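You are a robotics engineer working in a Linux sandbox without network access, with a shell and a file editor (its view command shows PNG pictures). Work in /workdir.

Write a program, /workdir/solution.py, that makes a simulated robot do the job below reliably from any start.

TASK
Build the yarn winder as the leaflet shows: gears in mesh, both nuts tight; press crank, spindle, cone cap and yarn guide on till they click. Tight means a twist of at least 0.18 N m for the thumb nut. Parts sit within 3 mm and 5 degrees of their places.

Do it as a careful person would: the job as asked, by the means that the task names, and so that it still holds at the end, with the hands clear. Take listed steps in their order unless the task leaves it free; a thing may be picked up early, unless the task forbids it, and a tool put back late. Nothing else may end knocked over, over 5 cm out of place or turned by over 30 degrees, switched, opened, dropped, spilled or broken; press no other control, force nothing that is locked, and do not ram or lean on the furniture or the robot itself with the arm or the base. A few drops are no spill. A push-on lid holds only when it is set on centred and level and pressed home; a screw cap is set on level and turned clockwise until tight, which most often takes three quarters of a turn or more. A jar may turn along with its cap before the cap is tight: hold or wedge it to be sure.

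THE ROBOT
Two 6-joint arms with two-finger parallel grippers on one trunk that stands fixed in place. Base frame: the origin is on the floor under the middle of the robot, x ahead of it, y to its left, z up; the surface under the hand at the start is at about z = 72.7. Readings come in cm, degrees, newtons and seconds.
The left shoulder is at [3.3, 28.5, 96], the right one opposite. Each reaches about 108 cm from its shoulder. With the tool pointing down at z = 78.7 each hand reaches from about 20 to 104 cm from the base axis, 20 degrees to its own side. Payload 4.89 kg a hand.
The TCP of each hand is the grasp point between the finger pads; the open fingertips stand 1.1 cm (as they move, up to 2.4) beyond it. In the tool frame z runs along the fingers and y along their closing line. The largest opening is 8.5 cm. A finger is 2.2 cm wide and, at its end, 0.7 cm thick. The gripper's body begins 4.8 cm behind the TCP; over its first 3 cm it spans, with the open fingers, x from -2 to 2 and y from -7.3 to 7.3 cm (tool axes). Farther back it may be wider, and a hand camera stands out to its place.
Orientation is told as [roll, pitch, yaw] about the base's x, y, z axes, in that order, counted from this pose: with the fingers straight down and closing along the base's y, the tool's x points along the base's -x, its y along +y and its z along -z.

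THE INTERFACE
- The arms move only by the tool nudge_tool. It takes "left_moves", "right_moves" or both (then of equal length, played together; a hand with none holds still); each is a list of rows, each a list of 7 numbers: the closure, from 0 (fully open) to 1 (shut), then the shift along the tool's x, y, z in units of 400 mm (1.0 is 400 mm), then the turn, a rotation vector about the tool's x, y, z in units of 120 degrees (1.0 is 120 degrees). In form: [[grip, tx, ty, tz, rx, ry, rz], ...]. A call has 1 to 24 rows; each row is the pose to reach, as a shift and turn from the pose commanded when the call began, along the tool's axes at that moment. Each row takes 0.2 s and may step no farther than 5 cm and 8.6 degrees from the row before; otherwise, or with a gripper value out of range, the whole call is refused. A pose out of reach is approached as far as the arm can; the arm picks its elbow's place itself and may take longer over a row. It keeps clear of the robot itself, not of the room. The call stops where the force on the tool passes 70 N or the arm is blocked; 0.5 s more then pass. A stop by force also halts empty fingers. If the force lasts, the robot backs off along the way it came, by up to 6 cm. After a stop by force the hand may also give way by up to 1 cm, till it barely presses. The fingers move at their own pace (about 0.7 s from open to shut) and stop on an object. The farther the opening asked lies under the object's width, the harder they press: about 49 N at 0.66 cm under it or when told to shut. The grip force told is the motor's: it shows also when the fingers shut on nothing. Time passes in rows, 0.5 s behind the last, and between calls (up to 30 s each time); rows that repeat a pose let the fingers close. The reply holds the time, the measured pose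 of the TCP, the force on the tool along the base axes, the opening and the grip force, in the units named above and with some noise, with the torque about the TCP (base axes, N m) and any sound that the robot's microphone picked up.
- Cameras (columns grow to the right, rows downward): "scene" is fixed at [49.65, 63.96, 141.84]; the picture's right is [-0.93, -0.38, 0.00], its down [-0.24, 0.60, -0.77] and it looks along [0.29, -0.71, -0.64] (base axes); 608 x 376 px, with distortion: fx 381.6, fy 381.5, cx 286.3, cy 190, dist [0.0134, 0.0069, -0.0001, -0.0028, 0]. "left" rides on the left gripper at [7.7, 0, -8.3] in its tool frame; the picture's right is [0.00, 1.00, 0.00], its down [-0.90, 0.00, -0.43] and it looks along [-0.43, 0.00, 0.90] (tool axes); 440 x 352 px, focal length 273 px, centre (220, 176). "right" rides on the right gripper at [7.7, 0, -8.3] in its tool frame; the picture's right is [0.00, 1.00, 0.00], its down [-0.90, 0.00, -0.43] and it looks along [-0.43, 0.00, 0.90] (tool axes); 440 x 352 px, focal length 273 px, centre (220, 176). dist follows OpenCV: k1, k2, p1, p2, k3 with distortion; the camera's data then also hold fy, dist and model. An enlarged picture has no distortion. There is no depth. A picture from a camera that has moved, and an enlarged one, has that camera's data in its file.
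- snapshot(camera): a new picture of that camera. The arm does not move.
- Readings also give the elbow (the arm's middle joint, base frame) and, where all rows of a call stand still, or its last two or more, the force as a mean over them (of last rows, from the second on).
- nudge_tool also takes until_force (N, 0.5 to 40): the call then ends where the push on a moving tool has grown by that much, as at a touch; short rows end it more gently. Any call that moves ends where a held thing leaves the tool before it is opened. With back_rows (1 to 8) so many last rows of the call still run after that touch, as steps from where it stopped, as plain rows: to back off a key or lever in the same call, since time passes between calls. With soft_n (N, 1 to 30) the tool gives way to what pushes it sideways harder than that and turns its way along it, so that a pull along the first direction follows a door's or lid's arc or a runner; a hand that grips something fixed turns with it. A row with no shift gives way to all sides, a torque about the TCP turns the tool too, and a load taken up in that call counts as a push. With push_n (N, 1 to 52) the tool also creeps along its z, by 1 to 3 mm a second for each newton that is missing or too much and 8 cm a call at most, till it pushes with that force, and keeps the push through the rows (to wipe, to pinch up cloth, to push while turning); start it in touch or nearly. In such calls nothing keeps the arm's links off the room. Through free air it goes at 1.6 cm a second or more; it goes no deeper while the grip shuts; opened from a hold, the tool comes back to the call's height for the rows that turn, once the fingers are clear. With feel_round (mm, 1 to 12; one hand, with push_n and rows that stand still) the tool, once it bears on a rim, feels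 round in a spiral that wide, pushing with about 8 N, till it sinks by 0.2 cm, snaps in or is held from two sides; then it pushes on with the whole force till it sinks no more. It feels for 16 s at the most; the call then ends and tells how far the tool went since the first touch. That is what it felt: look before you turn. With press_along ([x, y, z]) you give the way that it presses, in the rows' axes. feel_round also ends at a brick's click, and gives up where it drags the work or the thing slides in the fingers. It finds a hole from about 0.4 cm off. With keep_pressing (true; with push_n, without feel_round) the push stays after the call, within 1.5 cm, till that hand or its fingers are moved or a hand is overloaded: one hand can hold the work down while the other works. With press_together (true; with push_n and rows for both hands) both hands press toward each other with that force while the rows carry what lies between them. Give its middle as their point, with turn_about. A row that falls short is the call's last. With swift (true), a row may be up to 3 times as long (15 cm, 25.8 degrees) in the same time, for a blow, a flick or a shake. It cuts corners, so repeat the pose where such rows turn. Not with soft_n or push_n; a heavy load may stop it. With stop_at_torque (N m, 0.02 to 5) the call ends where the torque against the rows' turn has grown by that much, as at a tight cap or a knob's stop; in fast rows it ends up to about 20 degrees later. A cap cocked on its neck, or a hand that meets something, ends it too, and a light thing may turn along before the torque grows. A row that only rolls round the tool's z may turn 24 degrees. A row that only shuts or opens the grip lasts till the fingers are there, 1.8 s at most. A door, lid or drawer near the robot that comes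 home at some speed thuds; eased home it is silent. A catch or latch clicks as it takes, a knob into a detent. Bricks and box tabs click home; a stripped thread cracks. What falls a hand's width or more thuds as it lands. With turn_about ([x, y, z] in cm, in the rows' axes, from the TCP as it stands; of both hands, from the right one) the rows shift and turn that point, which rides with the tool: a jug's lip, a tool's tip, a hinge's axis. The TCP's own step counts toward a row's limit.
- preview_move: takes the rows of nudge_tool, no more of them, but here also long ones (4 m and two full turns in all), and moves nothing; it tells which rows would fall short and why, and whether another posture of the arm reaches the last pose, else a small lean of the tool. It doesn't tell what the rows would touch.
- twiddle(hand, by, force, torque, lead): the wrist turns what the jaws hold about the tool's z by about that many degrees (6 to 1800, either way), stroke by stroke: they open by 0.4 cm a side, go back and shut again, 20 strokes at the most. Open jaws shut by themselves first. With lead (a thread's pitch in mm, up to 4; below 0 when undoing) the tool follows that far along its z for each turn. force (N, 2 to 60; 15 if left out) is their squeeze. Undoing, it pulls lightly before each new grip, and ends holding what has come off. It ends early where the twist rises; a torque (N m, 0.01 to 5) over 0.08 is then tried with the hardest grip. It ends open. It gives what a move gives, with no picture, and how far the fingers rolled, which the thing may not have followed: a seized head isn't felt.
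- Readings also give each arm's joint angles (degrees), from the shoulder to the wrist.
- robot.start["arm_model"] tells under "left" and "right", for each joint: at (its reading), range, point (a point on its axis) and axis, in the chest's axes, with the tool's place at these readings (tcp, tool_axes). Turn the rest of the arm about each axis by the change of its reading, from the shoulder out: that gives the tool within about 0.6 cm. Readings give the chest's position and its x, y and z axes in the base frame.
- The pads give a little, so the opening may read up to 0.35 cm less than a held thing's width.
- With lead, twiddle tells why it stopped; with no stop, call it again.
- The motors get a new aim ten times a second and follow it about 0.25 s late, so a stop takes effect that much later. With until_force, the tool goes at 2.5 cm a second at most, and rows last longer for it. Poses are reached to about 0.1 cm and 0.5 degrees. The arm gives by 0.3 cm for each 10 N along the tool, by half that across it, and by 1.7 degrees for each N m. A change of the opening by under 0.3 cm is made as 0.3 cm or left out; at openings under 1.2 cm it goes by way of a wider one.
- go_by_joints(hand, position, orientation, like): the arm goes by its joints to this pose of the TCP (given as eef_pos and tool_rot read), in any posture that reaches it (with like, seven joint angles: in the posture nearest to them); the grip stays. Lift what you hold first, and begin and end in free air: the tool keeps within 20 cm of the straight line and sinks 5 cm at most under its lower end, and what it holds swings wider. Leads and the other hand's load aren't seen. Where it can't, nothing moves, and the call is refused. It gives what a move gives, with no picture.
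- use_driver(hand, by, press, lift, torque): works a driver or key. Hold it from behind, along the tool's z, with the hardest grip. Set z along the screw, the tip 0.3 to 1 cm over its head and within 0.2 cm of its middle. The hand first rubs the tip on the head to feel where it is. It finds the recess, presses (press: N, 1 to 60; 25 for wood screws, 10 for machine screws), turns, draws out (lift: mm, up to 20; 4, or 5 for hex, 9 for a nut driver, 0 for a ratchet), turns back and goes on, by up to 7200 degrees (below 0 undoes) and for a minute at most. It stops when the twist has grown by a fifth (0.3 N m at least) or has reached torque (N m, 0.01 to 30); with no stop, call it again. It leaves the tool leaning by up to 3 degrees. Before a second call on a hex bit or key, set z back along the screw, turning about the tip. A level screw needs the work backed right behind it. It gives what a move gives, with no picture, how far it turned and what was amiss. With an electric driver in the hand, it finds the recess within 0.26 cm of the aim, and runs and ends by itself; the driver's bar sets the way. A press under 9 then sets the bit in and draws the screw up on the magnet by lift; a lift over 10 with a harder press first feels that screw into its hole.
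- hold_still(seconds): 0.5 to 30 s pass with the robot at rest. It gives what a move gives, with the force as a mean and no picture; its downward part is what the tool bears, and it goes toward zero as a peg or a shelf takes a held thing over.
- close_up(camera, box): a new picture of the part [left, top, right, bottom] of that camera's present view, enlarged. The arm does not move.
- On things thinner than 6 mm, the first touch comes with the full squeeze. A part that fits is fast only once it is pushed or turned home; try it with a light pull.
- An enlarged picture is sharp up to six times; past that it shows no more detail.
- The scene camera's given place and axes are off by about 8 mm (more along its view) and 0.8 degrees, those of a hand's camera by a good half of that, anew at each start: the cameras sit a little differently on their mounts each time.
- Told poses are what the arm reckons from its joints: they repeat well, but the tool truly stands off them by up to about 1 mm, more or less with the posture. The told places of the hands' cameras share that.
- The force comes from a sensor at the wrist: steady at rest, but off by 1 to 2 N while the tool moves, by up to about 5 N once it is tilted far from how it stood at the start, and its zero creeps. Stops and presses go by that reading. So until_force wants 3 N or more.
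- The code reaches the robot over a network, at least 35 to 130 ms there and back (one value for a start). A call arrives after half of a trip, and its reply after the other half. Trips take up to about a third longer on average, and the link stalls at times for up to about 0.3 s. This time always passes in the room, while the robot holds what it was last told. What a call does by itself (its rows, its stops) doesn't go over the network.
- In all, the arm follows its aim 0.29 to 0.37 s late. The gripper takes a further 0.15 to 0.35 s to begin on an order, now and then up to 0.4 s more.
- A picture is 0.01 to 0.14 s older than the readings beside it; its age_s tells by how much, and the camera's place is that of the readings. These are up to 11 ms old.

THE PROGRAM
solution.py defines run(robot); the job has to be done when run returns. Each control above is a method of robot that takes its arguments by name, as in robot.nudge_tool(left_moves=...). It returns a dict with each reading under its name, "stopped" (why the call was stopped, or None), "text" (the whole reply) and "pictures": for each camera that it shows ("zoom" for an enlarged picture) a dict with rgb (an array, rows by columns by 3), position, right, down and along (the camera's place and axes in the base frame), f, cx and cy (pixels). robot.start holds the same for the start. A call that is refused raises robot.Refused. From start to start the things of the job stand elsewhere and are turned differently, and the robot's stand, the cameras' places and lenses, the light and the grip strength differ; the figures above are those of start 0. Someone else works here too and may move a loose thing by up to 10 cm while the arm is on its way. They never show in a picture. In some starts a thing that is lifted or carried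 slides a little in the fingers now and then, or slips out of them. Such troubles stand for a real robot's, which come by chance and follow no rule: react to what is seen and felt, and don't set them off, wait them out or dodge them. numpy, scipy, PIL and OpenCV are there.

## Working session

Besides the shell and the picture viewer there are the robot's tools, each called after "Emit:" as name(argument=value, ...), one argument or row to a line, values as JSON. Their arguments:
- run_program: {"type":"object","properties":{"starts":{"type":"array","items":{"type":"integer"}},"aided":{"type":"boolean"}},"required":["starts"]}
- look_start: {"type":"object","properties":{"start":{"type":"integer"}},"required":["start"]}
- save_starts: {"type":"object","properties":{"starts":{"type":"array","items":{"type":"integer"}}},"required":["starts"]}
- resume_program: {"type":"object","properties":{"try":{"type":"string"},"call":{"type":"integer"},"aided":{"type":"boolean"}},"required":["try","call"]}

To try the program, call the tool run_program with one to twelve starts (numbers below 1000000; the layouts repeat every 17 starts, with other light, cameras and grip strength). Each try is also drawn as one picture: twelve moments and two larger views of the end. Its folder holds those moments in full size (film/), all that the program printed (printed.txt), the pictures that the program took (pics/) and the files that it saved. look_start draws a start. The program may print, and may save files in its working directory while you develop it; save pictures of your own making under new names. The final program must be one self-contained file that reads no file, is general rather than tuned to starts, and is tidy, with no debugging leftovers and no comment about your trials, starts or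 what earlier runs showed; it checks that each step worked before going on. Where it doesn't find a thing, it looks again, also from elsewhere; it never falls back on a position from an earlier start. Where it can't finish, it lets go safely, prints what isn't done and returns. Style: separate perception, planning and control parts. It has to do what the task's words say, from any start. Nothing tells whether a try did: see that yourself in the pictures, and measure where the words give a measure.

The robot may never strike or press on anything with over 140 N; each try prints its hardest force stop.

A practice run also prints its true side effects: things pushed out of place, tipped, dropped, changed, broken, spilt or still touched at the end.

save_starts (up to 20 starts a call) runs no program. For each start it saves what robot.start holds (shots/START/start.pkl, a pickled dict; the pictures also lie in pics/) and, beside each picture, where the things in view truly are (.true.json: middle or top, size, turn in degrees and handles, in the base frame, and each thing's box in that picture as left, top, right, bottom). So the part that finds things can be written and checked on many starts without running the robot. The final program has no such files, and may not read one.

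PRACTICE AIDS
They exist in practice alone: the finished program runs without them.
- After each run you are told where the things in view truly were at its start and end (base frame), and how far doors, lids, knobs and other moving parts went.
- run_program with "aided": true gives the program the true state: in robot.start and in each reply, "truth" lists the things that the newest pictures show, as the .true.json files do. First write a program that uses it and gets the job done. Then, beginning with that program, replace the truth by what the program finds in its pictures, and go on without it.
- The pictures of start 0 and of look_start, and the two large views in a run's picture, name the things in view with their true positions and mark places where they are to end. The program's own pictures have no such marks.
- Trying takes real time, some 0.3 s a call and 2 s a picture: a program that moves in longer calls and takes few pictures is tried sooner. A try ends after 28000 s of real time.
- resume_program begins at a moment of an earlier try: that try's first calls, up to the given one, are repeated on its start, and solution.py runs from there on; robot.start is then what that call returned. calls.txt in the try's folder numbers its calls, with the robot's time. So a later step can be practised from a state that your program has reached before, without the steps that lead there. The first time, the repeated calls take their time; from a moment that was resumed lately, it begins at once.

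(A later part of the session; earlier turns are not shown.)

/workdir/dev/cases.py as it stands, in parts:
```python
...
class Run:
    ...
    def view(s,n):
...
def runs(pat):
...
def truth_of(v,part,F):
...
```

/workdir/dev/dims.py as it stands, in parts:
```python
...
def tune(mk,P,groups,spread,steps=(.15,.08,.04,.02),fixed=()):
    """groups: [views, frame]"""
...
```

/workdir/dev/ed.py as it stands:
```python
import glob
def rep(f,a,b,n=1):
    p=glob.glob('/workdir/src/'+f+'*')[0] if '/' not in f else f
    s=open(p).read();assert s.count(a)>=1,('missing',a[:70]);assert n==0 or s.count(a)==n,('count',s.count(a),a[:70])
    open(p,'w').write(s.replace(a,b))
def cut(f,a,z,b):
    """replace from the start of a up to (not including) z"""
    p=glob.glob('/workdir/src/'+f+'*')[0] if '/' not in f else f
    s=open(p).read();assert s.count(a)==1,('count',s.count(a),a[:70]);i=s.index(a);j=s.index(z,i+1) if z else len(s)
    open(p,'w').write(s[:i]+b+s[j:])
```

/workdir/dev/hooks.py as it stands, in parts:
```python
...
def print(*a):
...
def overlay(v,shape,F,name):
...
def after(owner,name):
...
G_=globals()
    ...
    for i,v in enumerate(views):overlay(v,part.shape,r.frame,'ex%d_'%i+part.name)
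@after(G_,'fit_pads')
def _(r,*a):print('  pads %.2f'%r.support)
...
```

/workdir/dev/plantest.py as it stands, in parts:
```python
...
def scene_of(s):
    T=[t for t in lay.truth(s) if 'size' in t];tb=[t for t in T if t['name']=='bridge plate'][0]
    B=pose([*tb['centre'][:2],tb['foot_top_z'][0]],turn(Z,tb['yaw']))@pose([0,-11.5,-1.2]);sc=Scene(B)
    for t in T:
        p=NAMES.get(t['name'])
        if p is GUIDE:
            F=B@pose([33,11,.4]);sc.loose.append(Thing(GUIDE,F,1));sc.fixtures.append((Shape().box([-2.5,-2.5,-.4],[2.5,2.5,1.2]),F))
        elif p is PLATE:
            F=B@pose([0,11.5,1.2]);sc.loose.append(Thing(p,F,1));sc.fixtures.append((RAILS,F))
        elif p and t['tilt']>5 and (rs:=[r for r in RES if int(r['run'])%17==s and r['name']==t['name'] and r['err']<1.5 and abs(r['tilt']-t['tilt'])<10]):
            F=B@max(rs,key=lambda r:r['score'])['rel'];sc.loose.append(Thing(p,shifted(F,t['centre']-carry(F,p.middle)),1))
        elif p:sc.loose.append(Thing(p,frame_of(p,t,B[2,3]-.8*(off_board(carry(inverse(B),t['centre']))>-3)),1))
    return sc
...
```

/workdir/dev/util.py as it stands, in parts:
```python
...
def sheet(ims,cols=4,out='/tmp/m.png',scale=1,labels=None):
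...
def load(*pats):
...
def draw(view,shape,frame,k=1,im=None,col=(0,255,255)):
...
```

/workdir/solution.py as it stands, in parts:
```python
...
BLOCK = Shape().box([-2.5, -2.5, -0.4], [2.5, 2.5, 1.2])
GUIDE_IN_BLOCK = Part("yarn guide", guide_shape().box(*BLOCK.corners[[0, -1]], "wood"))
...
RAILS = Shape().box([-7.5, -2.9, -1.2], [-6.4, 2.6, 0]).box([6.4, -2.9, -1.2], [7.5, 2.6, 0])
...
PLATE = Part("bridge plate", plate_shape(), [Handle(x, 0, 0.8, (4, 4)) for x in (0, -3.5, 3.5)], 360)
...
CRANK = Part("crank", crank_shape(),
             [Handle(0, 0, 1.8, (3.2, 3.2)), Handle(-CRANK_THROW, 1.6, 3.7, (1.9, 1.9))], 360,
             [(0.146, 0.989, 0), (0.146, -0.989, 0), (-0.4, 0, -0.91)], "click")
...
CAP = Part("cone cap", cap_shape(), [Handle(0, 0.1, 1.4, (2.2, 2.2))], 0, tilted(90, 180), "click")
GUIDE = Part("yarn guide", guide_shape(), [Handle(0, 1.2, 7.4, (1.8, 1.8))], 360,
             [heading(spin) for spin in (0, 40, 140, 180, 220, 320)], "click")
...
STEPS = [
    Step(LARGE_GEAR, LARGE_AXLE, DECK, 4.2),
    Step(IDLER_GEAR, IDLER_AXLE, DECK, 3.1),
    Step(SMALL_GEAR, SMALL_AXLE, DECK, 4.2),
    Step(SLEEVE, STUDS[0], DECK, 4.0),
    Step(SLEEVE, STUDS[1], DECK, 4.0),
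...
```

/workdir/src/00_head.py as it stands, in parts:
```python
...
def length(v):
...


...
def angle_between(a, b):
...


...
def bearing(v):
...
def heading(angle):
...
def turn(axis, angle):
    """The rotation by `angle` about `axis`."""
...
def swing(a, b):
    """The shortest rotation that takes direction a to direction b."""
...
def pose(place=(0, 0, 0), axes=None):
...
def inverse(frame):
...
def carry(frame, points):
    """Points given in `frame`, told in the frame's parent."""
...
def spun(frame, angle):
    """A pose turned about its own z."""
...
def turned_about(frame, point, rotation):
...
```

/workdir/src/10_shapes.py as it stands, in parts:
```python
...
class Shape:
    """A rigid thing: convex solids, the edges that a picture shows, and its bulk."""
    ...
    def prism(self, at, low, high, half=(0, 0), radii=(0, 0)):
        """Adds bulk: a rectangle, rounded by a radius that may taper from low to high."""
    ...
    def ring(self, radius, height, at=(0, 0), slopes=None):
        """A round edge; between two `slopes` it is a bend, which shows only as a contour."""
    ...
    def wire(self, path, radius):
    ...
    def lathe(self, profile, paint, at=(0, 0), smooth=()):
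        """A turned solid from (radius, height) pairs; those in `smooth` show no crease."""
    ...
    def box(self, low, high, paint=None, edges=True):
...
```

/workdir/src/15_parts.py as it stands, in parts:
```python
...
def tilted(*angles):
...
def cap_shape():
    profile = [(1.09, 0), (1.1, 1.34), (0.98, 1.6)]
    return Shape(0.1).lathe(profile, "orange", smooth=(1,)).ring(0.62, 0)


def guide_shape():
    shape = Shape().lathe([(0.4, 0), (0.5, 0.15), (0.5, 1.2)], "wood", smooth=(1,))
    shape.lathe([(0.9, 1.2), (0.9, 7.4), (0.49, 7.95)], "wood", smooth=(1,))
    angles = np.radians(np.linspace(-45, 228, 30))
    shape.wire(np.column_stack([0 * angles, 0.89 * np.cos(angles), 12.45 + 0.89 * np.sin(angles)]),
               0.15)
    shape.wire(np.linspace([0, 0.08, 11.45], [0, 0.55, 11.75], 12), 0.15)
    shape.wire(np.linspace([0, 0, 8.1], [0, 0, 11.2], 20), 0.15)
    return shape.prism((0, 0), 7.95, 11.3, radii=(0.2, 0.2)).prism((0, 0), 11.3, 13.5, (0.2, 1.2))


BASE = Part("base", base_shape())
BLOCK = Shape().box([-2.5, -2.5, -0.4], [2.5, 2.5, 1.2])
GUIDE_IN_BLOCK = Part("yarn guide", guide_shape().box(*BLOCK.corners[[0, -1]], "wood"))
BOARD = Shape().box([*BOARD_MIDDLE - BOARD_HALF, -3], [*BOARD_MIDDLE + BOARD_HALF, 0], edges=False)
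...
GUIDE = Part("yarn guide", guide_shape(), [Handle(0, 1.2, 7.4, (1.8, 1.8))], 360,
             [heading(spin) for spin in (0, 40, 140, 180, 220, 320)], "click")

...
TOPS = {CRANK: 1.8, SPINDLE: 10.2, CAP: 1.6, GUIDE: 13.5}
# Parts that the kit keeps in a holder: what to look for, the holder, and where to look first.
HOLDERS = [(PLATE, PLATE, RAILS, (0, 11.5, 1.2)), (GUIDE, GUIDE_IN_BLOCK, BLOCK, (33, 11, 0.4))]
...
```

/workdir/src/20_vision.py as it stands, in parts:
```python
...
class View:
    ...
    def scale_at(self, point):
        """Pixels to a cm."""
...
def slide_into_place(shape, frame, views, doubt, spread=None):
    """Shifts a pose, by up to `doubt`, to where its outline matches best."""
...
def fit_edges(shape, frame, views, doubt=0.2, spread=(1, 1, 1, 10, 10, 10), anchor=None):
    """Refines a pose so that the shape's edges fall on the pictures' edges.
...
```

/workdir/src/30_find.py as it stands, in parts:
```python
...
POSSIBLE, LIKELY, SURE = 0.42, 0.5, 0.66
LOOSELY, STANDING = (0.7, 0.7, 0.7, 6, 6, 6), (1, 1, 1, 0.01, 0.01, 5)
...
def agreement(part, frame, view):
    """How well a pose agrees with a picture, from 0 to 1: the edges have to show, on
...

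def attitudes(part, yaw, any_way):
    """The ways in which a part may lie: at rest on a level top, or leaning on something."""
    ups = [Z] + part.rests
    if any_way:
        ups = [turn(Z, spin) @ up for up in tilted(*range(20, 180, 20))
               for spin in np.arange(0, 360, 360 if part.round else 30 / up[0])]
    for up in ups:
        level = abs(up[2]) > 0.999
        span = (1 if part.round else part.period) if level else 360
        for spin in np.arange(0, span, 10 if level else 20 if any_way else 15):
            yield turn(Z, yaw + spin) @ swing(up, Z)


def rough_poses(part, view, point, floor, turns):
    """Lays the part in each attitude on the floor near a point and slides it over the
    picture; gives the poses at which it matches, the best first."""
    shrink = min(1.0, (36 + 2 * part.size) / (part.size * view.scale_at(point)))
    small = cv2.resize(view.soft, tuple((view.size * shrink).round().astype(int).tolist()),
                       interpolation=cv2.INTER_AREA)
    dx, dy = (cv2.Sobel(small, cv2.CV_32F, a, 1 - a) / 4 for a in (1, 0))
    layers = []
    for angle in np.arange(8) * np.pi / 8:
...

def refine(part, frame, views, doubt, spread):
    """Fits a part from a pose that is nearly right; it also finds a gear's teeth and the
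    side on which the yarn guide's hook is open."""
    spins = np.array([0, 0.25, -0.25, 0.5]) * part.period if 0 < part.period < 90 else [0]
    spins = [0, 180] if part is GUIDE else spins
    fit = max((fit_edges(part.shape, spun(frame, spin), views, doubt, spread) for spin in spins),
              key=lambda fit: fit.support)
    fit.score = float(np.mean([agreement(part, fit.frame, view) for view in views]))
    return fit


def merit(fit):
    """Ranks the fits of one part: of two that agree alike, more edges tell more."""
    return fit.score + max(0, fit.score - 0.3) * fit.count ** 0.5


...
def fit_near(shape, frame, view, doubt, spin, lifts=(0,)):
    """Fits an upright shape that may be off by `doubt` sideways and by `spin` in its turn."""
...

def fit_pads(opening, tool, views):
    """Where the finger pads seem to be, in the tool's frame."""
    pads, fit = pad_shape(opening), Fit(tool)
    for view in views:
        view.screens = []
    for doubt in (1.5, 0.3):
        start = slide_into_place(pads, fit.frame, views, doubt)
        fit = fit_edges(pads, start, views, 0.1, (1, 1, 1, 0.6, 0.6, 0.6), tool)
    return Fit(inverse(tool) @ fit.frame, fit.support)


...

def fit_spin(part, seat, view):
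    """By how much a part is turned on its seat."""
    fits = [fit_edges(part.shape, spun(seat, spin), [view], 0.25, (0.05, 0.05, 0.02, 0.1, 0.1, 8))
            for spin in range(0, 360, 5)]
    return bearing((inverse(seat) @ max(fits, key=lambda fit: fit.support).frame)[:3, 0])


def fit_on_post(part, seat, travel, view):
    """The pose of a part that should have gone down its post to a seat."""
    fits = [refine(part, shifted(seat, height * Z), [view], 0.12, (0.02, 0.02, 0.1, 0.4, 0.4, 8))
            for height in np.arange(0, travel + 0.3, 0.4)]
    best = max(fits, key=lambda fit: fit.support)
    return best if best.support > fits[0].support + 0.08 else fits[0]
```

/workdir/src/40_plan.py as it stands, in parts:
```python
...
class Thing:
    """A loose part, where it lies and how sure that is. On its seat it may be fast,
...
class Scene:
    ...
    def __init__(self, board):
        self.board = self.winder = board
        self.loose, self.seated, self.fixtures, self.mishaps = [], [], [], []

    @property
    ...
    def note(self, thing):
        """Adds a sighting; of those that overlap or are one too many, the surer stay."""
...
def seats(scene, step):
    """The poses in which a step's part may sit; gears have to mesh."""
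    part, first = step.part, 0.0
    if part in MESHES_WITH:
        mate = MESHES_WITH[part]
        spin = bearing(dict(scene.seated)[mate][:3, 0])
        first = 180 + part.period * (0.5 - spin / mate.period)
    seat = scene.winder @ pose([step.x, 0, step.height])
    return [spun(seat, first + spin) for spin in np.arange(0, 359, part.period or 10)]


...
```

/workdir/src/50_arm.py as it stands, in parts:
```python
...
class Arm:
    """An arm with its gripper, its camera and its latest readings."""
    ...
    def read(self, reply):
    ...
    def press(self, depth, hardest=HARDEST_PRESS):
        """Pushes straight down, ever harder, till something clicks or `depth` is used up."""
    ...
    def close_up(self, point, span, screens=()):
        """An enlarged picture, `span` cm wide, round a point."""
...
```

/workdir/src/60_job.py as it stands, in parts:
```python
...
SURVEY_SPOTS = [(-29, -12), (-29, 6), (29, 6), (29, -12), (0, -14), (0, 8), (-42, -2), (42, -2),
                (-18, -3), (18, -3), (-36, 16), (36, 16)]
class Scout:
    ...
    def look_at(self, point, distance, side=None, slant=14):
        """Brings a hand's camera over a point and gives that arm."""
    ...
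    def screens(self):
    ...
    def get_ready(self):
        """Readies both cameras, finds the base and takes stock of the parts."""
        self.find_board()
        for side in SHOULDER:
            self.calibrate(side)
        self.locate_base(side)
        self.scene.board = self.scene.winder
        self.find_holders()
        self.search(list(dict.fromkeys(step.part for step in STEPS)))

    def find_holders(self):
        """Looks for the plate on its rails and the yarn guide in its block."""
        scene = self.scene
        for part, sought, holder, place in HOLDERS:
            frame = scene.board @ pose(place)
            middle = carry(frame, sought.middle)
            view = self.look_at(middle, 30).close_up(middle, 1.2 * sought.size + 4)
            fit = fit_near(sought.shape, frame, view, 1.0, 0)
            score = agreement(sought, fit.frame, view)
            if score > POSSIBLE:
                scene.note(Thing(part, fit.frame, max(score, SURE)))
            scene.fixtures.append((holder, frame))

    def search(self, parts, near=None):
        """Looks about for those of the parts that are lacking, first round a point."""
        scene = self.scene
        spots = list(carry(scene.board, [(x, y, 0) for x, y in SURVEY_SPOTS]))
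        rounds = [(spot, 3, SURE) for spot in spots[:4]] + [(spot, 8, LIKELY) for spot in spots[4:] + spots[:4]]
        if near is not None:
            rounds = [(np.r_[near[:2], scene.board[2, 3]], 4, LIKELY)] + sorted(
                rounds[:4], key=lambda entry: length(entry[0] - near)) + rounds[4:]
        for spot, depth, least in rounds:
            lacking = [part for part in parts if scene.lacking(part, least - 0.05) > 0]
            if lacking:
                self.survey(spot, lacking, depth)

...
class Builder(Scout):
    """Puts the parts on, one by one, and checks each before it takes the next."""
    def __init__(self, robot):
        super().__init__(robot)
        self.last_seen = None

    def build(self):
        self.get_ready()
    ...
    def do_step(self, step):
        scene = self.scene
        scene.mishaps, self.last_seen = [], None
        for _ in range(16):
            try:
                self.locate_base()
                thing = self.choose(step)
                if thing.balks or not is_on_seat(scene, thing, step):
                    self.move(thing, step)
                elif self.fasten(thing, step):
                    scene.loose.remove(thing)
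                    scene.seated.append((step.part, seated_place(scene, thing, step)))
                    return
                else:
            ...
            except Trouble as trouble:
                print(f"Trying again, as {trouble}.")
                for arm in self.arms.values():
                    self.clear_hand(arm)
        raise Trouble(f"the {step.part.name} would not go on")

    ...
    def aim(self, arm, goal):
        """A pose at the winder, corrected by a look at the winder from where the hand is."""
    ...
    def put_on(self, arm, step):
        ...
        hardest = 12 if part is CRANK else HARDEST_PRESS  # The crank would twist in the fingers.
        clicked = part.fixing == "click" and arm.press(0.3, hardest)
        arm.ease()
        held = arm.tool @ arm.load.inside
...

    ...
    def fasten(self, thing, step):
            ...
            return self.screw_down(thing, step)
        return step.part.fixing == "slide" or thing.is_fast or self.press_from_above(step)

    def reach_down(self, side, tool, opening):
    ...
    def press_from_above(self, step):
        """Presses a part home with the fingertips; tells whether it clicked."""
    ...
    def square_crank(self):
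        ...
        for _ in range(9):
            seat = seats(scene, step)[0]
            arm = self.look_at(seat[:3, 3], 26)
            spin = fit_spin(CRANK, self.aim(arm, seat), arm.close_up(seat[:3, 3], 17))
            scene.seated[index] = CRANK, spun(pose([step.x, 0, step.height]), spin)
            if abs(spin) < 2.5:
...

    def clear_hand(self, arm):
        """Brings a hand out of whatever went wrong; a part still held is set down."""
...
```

View /tmp/m.png

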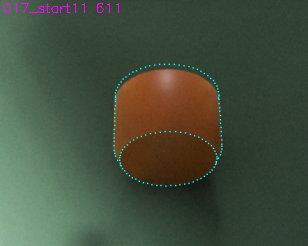

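```bash
cd /workdir && cat > /tmp/a.py <<'E'
exec(open('/workdir/dev/cases.py').read());exec(open('dev/dims.py').read())
G=[]
for r in runs('017_*'):
    for c in r.cases:
        if c[0]=='examine' and c[1]=='cone cap':
            vs=[r.view(n) for n in c[3]];t=truth_of(vs[-1],CAP,c[-1])
            if t and length(carry(c[-1],CAP.middle)-t['centre'])<1 and vs[-1].scale_at(t['centre'])>65:
                F=c[-1] if t['tilt']<170 else pose(t['centre'],turn(X,180))@pose(-CAP.middle)
                G+=[[vs,F]]*(3 if t['tilt']==90 else 1)
def mk(r0,h0,r1,h1,r2,h,rh):return Shape(0.1).lathe([(r0,0),(r1,h0),(r1,h1),(r2,h)],'orange',smooth=(1,2)).ring(rh,0)
P=dict(r0=1.03,h0=.2,r1=1.1,h1=1.34,r2=.98,h=1.6,rh=.6)
for g in G:g[1]=fit_edges(mk(**P),slide_into_place(mk(**P),g[1],g[0],.5),g[0],.15,(1,1,1,.1,.1,1)).frame
P=tune(mk,P,G,(1,1,1,.1,.1,1),steps=(.1,.1,.05,.03))
ims=[]
for g in G:
    f=fit_edges(mk(**P),g[1],g[0],.1,LOOSELY);print('%.2f %.1f'%(f.support,angle_between(f.frame[:3,2],Z)),end=' | ');ims.append(draw(g[0][1],mk(**P),f.frame))
sheet(ims[:6]+ims[8:10],4)
E
python /tmp/a.py
```

```text
0.739 {'r0': 1.047, 'h0': 0.168, 'r1': 1.1, 'h1': 1.348, 'r2': 0.98, 'h': 1.6, 'rh': 0.632}
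0.76 177.4 | 0.68 177.7 | 0.71 179.3 | 0.66 179.5 | 0.67 179.5 | 0.66 90.2 | 0.66 90.2 | 0.66 90.2 | 0.84 0.2 | 0.86 0.5 | 0.81 0.3 | 0.82 0.3 | 0.81 0.2 | 0.76 0.2 | 0.65 0.7 | 0.83 0.5 | 
```

View /tmp/m.png

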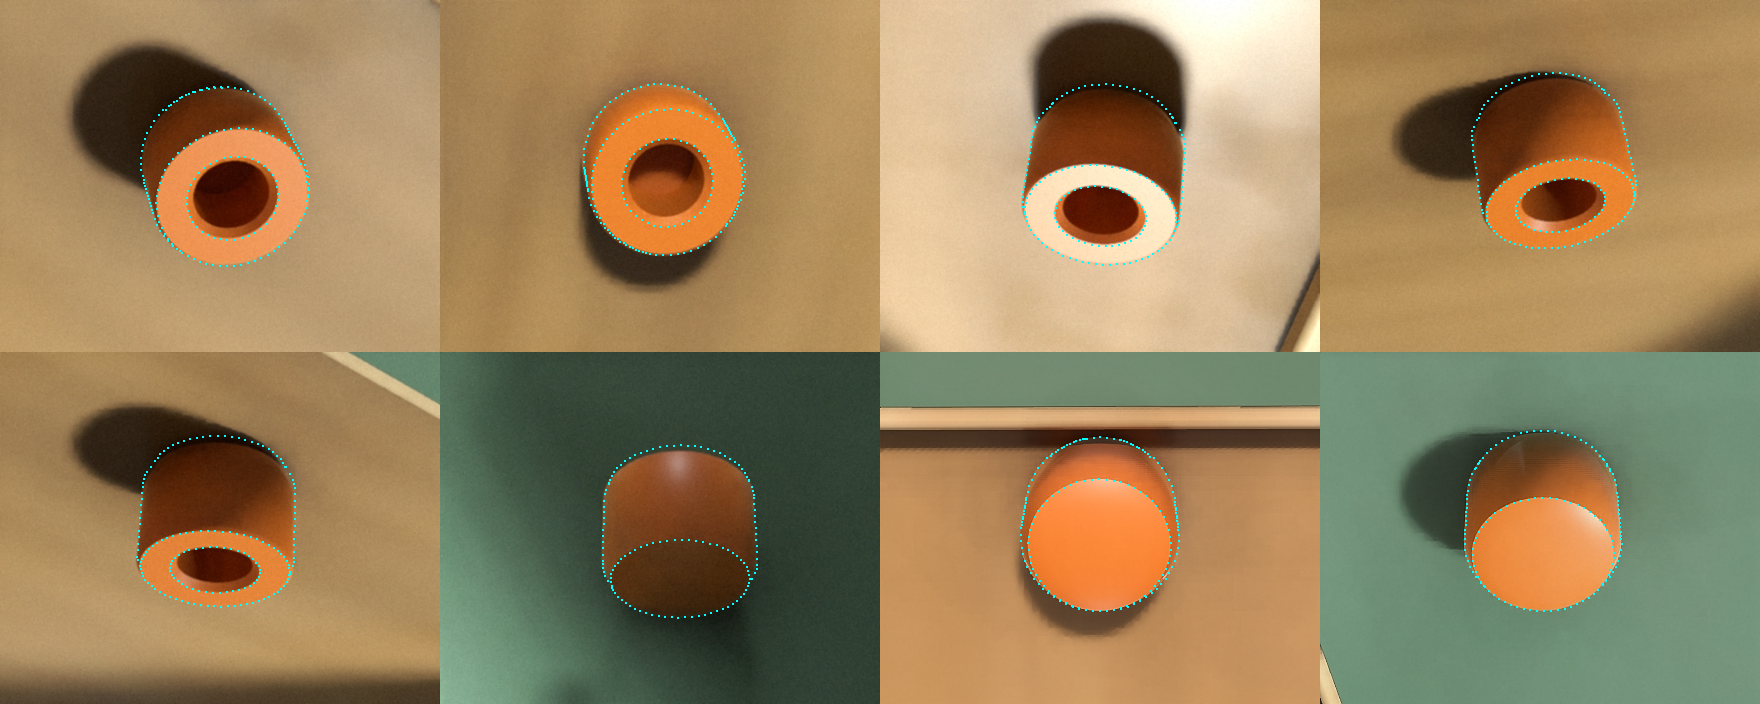

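```bash
cd /workdir && cat > /tmp/e.py <<'E'
exec(open('/workdir/dev/ed.py').read())
rep('15','''    profile = [(1.09, 0), (1.1, 1.34), (0.98, 1.6)]
    return Shape(0.1).lathe(profile, "orange", smooth=(1,)).ring(0.62, 0)''','''    profile = [(1.03, 0), (1.1, 0.17), (1.1, 1.35), (0.98, 1.6)]
    return Shape(0.1).lathe(profile, "orange", smooth=(1, 2)).ring(0.62, 0)''')
rep('15','''             [heading(spin) for spin in (0, 40, 140, 180, 220, 320)], "click")''','''             tilted(90, -90), "click")''')
cut('30','def attitudes(','def rough_poses(','''def attitudes(part, yaw, any_way):
    """The ways in which a part may lie: at rest on a level top, or leaning on something."""
    ups, is_round = [Z] + part.rests, part.round or part is GUIDE
    step = min(20 if any_way else 15, 150 / part.size)
    if any_way:
        ups = [turn(Z, spin) @ up for up in tilted(*np.arange(step, 175, step))
               for spin in np.arange(0, 360, 360 if is_round else 30 / up[0])]
    for up in ups:
        level = abs(up[2]) > 0.999
        for spin in np.arange(0, 1 if level and is_round else 360, min(step, 10) if level else step):
            yield turn(Z, yaw + spin) @ swing(up, Z)


''')
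cut('30','def refine(','def merit(','''def refine(part, frame, views, doubt, spread):
    """Fits a part from a pose that is nearly right; it also finds a gear's teeth and the
    turn of the yarn guide's hook."""
    spins = np.array([0, 0.25, -0.25, 0.5]) * part.period if 0 < part.period < 90 else [0]
    if part is GUIDE:
        frame = fit_edges(GUIDE_POST, frame, views, doubt, spread).frame
        spins, doubt = range(0, 360, 30), 0.12
    fit = max((fit_edges(part.shape, spun(frame, spin), views, doubt, spread) for spin in spins),
              key=lambda fit: fit.support)
    fit.score = float(np.mean([agreement(part, fit.frame, view) for view in views]))
    return fit


''')
cut('15','def guide_shape(','BASE = Part','''def guide_post_shape():
    shape = Shape().lathe([(0.4, 0), (0.5, 0.15), (0.5, 1.2)], "wood", smooth=(1,))
    shape.lathe([(0.9, 1.2), (0.9, 7.4), (0.49, 7.95)], "wood", smooth=(1,))
    shape.wire(np.linspace([0, 0, 8.1], [0, 0, 11.2], 20), 0.15)
    return shape.prism((0, 0), 7.95, 11.3, radii=(0.2, 0.2))


def guide_shape():
    angles = np.radians(np.linspace(-45, 228, 30))
    hook = np.column_stack([0 * angles, 0.89 * np.cos(angles), 12.45 + 0.89 * np.sin(angles)])
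    link = np.linspace([0, 0.08, 11.45], [0, 0.55, 11.75], 12)
    return guide_post_shape().wire(hook, 0.15).wire(link, 0.15).prism((0, 0), 11.3, 13.5, (0.2, 1.2))


''')
rep('15','GUIDE_IN_BLOCK = ','GUIDE_POST = guide_post_shape()\nGUIDE_IN_BLOCK = ')
E
python /tmp/e.py; python dev/regress.py '01[67]_*' guide
```

```text
017_start11 646 yarn guide near score 0.22 err 7.57 dtilt 58.8 dyaw -138 33 5.4s
017_start11 657 yarn guide near score 0.32 err 3.53 dtilt 10.9 dyaw 1 33 2.5s
017_start11 666 yarn guide near score 0.37 err 3.20 dtilt 11.5 dyaw -67 33 6.7s
017_start11 791 yarn guide near score 0.25 err 4.10 dtilt 3.3 dyaw 118 33 2.5s
017_start11 983 yarn guide near score 0.31 err 1.33 dtilt -7.8 dyaw -60 33 3.0s
/017_start6 685 yarn guide near score 0.62 err 0.17 dtilt 0.0 dyaw 4 0 3.5s
33 cases
```

View /tmp/m.png

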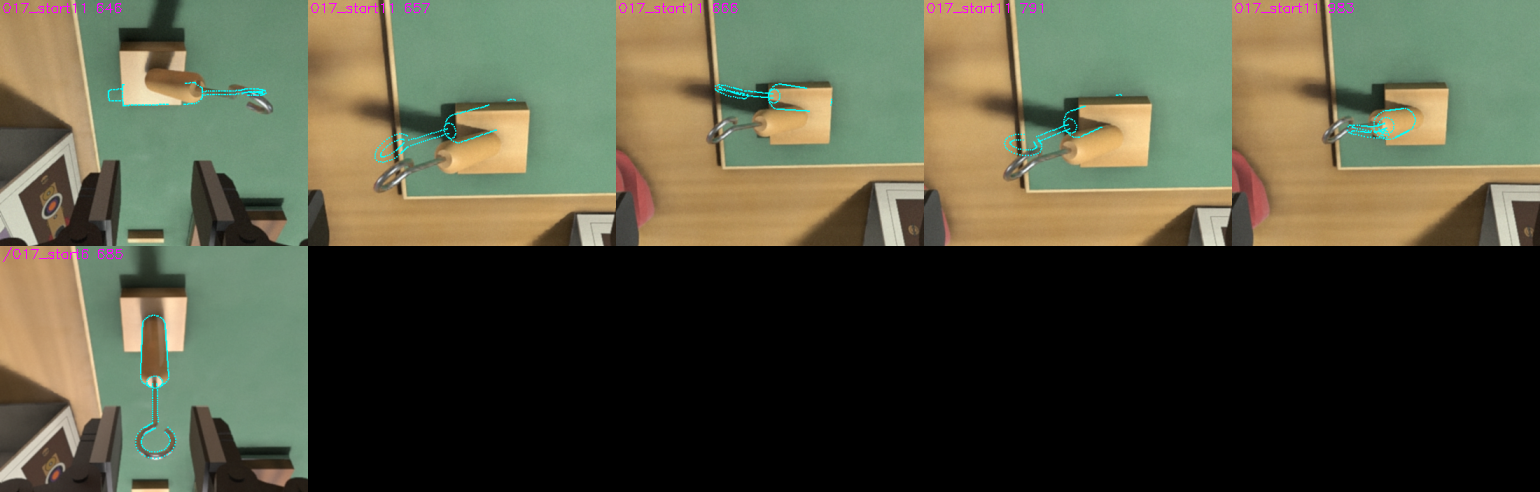

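```bash
cd /workdir && cat > /tmp/e.py <<'E'
exec(open('/workdir/dev/ed.py').read())
rep('30','def fit_pads(','''def fit_in_holder(part, place, view):
    """The pose of a part in its holder; the yarn guide may lean in its block."""
    sought = GUIDE_IN_BLOCK if part is GUIDE else part
    fit = fit_near(sought.shape, place, view, 1.0, 0)
    fit.score = agreement(sought, fit.frame, view)
    if part is not GUIDE or agreement(part, fit.frame, view) > POSSIBLE:
        return fit
    leans = [turned_about(fit.frame, carry(fit.frame, 1.2 * Z), turn([x, y, 0], np.hypot(x, y)))
             for x, y in itertools.product(range(-45, 46, 5), repeat=2)]
    best = max((fit_edges(GUIDE_POST, frame, [view], 0.3, (0.15, 0.15, 0.15, 4, 4, 4))
                for frame in leans), key=merit)
    leaning = refine(part, best.frame, [view], 0.15, (0.15, 0.15, 0.15, 4, 4, 10))
    return leaning if angle_between(leaning.frame[:3, 2], Z) > 3 else fit


def fit_pads(''')
cut('60','    def find_holders(','    def search(','''    def look_in_holder(self, part):
        """Looks for the plate on its rails or the yarn guide in its block."""
        place = self.scene.board @ HOLDERS[part].place
        middle = carry(place, part.middle)
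        view = self.look_at(middle, 30).close_up(middle, 1.2 * part.size + 6)
        fit = fit_in_holder(part, place, view)
        if fit.score > POSSIBLE:
            self.scene.note(Thing(part, fit.frame, max(fit.score, SURE)))

''')
rep('60','''        self.find_holders()
''','')
rep('60','''        scene = self.scene
        spots = list(''','''        scene = self.scene
        for part in HOLDERS:
            if part in parts:
                self.look_in_holder(part)
        spots = list(''')
cut('15','# Parts that the kit keeps','MESHES_WITH','''# The holders that the kit keeps two parts in, and where on the board to look for them.
Holder = namedtuple("Holder", "shape place")
HOLDERS = {PLATE: Holder(RAILS, pose([0, 11.5, 1.2])), GUIDE: Holder(BLOCK, pose([33, 11, 0.4]))}
''')
rep('40','''        self.loose, self.seated, self.fixtures, self.mishaps = [], [], [], []
''','''        self.loose, self.seated, self.mishaps = [], [], []

    @property
    def fixtures(self):
        return [(shape, self.board @ place) for shape, place in HOLDERS.values()]
''')
rep('/workdir/dev/plantest.py',';sc.fixtures.append((Shape().box([-2.5,-2.5,-.4],[2.5,2.5,1.2]),F))','')
rep('/workdir/dev/plantest.py',';sc.fixtures.append((RAILS,F))','')
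rep('/workdir/dev/hooks.py',"@after(G_,'fit_pads')",'''@after(G_,'fit_in_holder')
def _(r,part,place,view):CASES.append(('holder',part.name,place,[view.tag['n']],r.frame));print('  holder',part.name,'%.2f'%r.score,vs(part,r.frame));overlay(view,part.shape,r.frame,'holder_'+part.name)
@after(G_,'recognise')
def _(r,part,view,*a):CASES.append(('recognise',part.name,None,[view.tag['n']],a,r[0].frame))
@after(G_,'fit_pads')''')
E
python /tmp/e.py; cat > /tmp/a.py <<'E'
exec(open('/workdir/dev/cases.py').read())
r=Run('/workdir/runs/017_start11')
st=pickle.load(open(r.d+'/states.pkl','rb'));B=st[639]['board'];ims=[]
for n in (25,643,646,657,666,791,983):
    v=r.view(n);v.screens=v.screens[:1];t0=time.time()
    f=fit_in_holder(GUIDE,B@HOLDERS[GUIDE].place,v);t=truth_of(v,GUIDE,f.frame)
    print(n,'%.2f'%f.score,carry(f.frame,GUIDE.middle)-t['centre'],angle_between(f.frame[:3,2],Z),bearing(f.frame[:3,0]),t['yaw'],time.time()-t0);ims.append(draw(v,GUIDE.shape,f.frame))
sheet(ims,4)
E
python /tmp/a.py; cat dev/mk.sh
```

```text
25 0.68 [ 0.037  0.023 -0.176] 0.0012575730917922464 -88.48253821896898 -88.0 0.06512570381164551
643 0.69 [ 0.163  0.021 -0.191] 33.04679368993291 51.376698566226054 -129.0 4.79646110534668
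646 0.63 [ 0.115  0.099 -0.215] 32.766186430114146 -111.26009721581642 -129.0 5.095545291900635
657 0.60 [ 0.196  0.09  -0.27 ] 32.55083160573951 -145.906580390827 -129.0 4.891093730926514
666 0.56 [ 0.312  0.039 -0.545] 33.66608278507339 -128.40484034669313 -129.0 4.109522104263306
791 0.56 [ 0.24   0.047 -0.364] 33.2755732344215 -129.05235474089827 -129.0 3.894352912902832
983 0.53 [ 0.407  0.033 -0.722] 33.76427905430778 -129.36544655642012 -129.0 4.2606470584869385
#!/bin/bash
# usage: mk.sh [extra files]
cd /workdir; cat src/*.py dev/hooks.py "$@" > solution.py; python -c "import solution"
```

View /tmp/m.png

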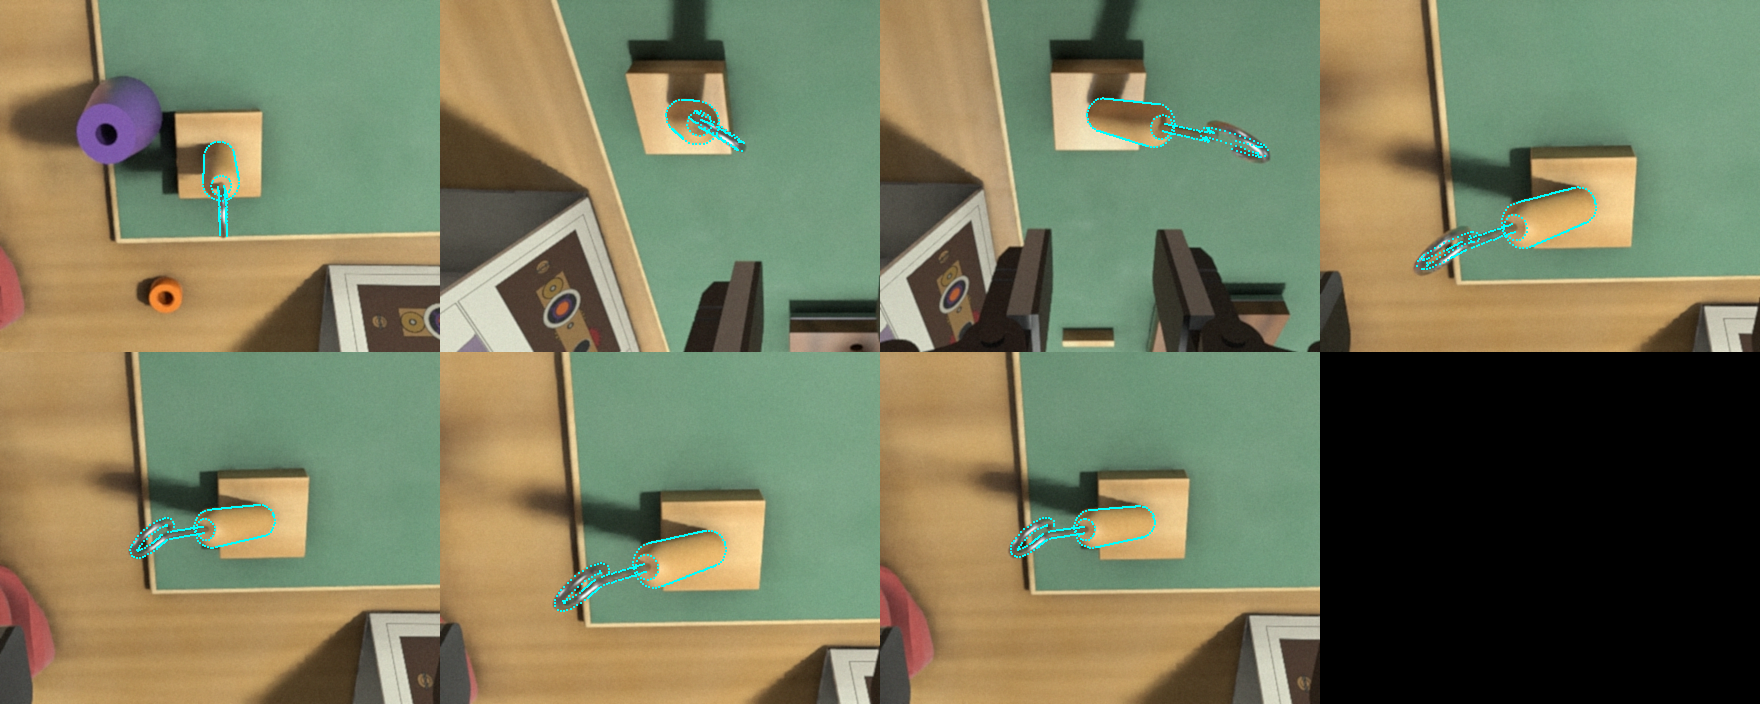

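```bash
cd /workdir && cat > /tmp/e.py <<'E'
exec(open('/workdir/dev/ed.py').read())
cut('30','def fit_spin(','def fit_on_post(','''def fit_spin(part, seat, view):
    """By how much a part is turned on its seat."""
    widest = 45 if part is GUIDE else 180
    fits = [fit_edges(part.shape, spun(seat, spin), [view], 0.25, (0.05, 0.05, 0.05, 0.5, 0.5, 8))
            for spin in range(-widest, widest, 5)]
    return bearing((inverse(seat) @ max(fits, key=lambda fit: fit.support).frame)[:3, 0])


''')
rep('60','''        self.last_seen = None

''','''        self.last_seen, self.goes_smoothly = None, True

''')
rep('60','scene.mishaps, self.last_seen = [], None','scene.mishaps, self.last_seen, self.goes_smoothly = [], None, True')
rep('60','''                print(f"Trying again, as {trouble}.")
''','''                print(f"Trying again, as {trouble}.")
                self.goes_smoothly = False
''')
rep('60','''        clicked = part.fixing == "click" and arm.press(0.3, hardest)
''','''        may_be_turned = part is GUIDE and not self.goes_smoothly
        clicked = part.fixing == "click" and not may_be_turned and arm.press(0.3, hardest)
''')
rep('60','''        return step.part.fixing == "slide" or thing.is_fast or self.press_from_above(step)
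''','''        if step.part.fixing == "slide" or thing.is_fast:
            return True
        if step.part is GUIDE:
            spin = self.turn_on_seat(step)
            thing.frame = spun(seats(self.scene, step)[0], spin)
            if abs(spin) > 3:
                return False
        return self.press_from_above(step)

    def turn_on_seat(self, step):
        """Looks from above by how much a part is turned on its seat."""
        seat = seats(self.scene, step)[0]
        arm = self.look_at(carry(seat, step.part.middle), 26)
        seat = self.aim(arm, seat)
        return fit_spin(step.part, seat, arm.close_up(carry(seat, step.part.middle * Z), 17))
''')
rep('60','''            seat = seats(scene, step)[0]
            arm = self.look_at(seat[:3, 3], 26)
            spin = fit_spin(CRANK, self.aim(arm, seat), arm.close_up(seat[:3, 3], 17))
''','''            spin, seat = self.turn_on_seat(step), seats(scene, step)[0]
''')
E
python /tmp/e.py; cat > dev/drop.py <<'E'

# ---- practice only: let parts go on purpose, to exercise the recovery ----
import random
DROP={}   # part -> (probability, max count)
_play=Arm.play
def play(arm,poses,openings=None,**o):
    ld=arm.load
    if ld and openings is None:
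        if not hasattr(ld,'left'):
            p,n=DROP.get(ld.part,(0,0));ld.left=None
            if n>0 and RNG.random()<p:ld.left=RNG.randint(3,15);DROP[ld.part]=p,n-1
        if ld.left is not None and len(poses)>3 and not o:
            if ld.left<len(poses):
                k=ld.left;ld.left=None;poses=(list(poses)+[poses[-1]]*2)[:k+3];print('  DROP',ld.part.name,carry(inverse(BLD.scene.board),(poses[k]@ld.inside)[:3,3]))
                return _play(arm,poses,[arm.asked]*k+[ld.width+.5]*3)
            ld.left-=len(poses)
    return _play(arm,poses,openings,**o)
Arm.play=play
_run2=run
def run(robot):
    global RNG;RNG=random.Random(int(robot.start['pictures']['left']['rgb'].sum()));_run2(robot)
E
cat > /tmp/x.py <<'E'
DROP.update({GUIDE:(1,2),PLATE:(1,2)})
STEPS[:]=[STEPS[12]]+STEPS[3:6]+STEPS[:3]+STEPS[6:12]
def build(s):
    s.get_ready()
    for st in STEPS[:4]:
        try:s.do_step(st)
        except (Trouble,Lost) as e:
            print('Giving up',e);s.scene.seated.append((st.part,pose([0,0,-30])))
            for a in s.arms.values():s.clear_hand(a)
Builder.build=build
SURVEY_SPOTS[6:]=[]
E
dev/mk.sh dev/drop.py /tmp/x.py; python dev/plantest.py 1 11 13
```

```text
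1 [77.563 11.098 74.5  ]
  spacer sleeve [-32.  18.] 89 l 14>15 tip1.17 h8 | l 59>29 tip0.72 h12 9s
11 [69.507 -1.001 73.   ]
  cone cap      [37. 20.] 175 r 27>60 tip0.68 h20 | r 60>29 tip0.27 h22 12s
13 [77.942 -7.601 74.6  ]
```

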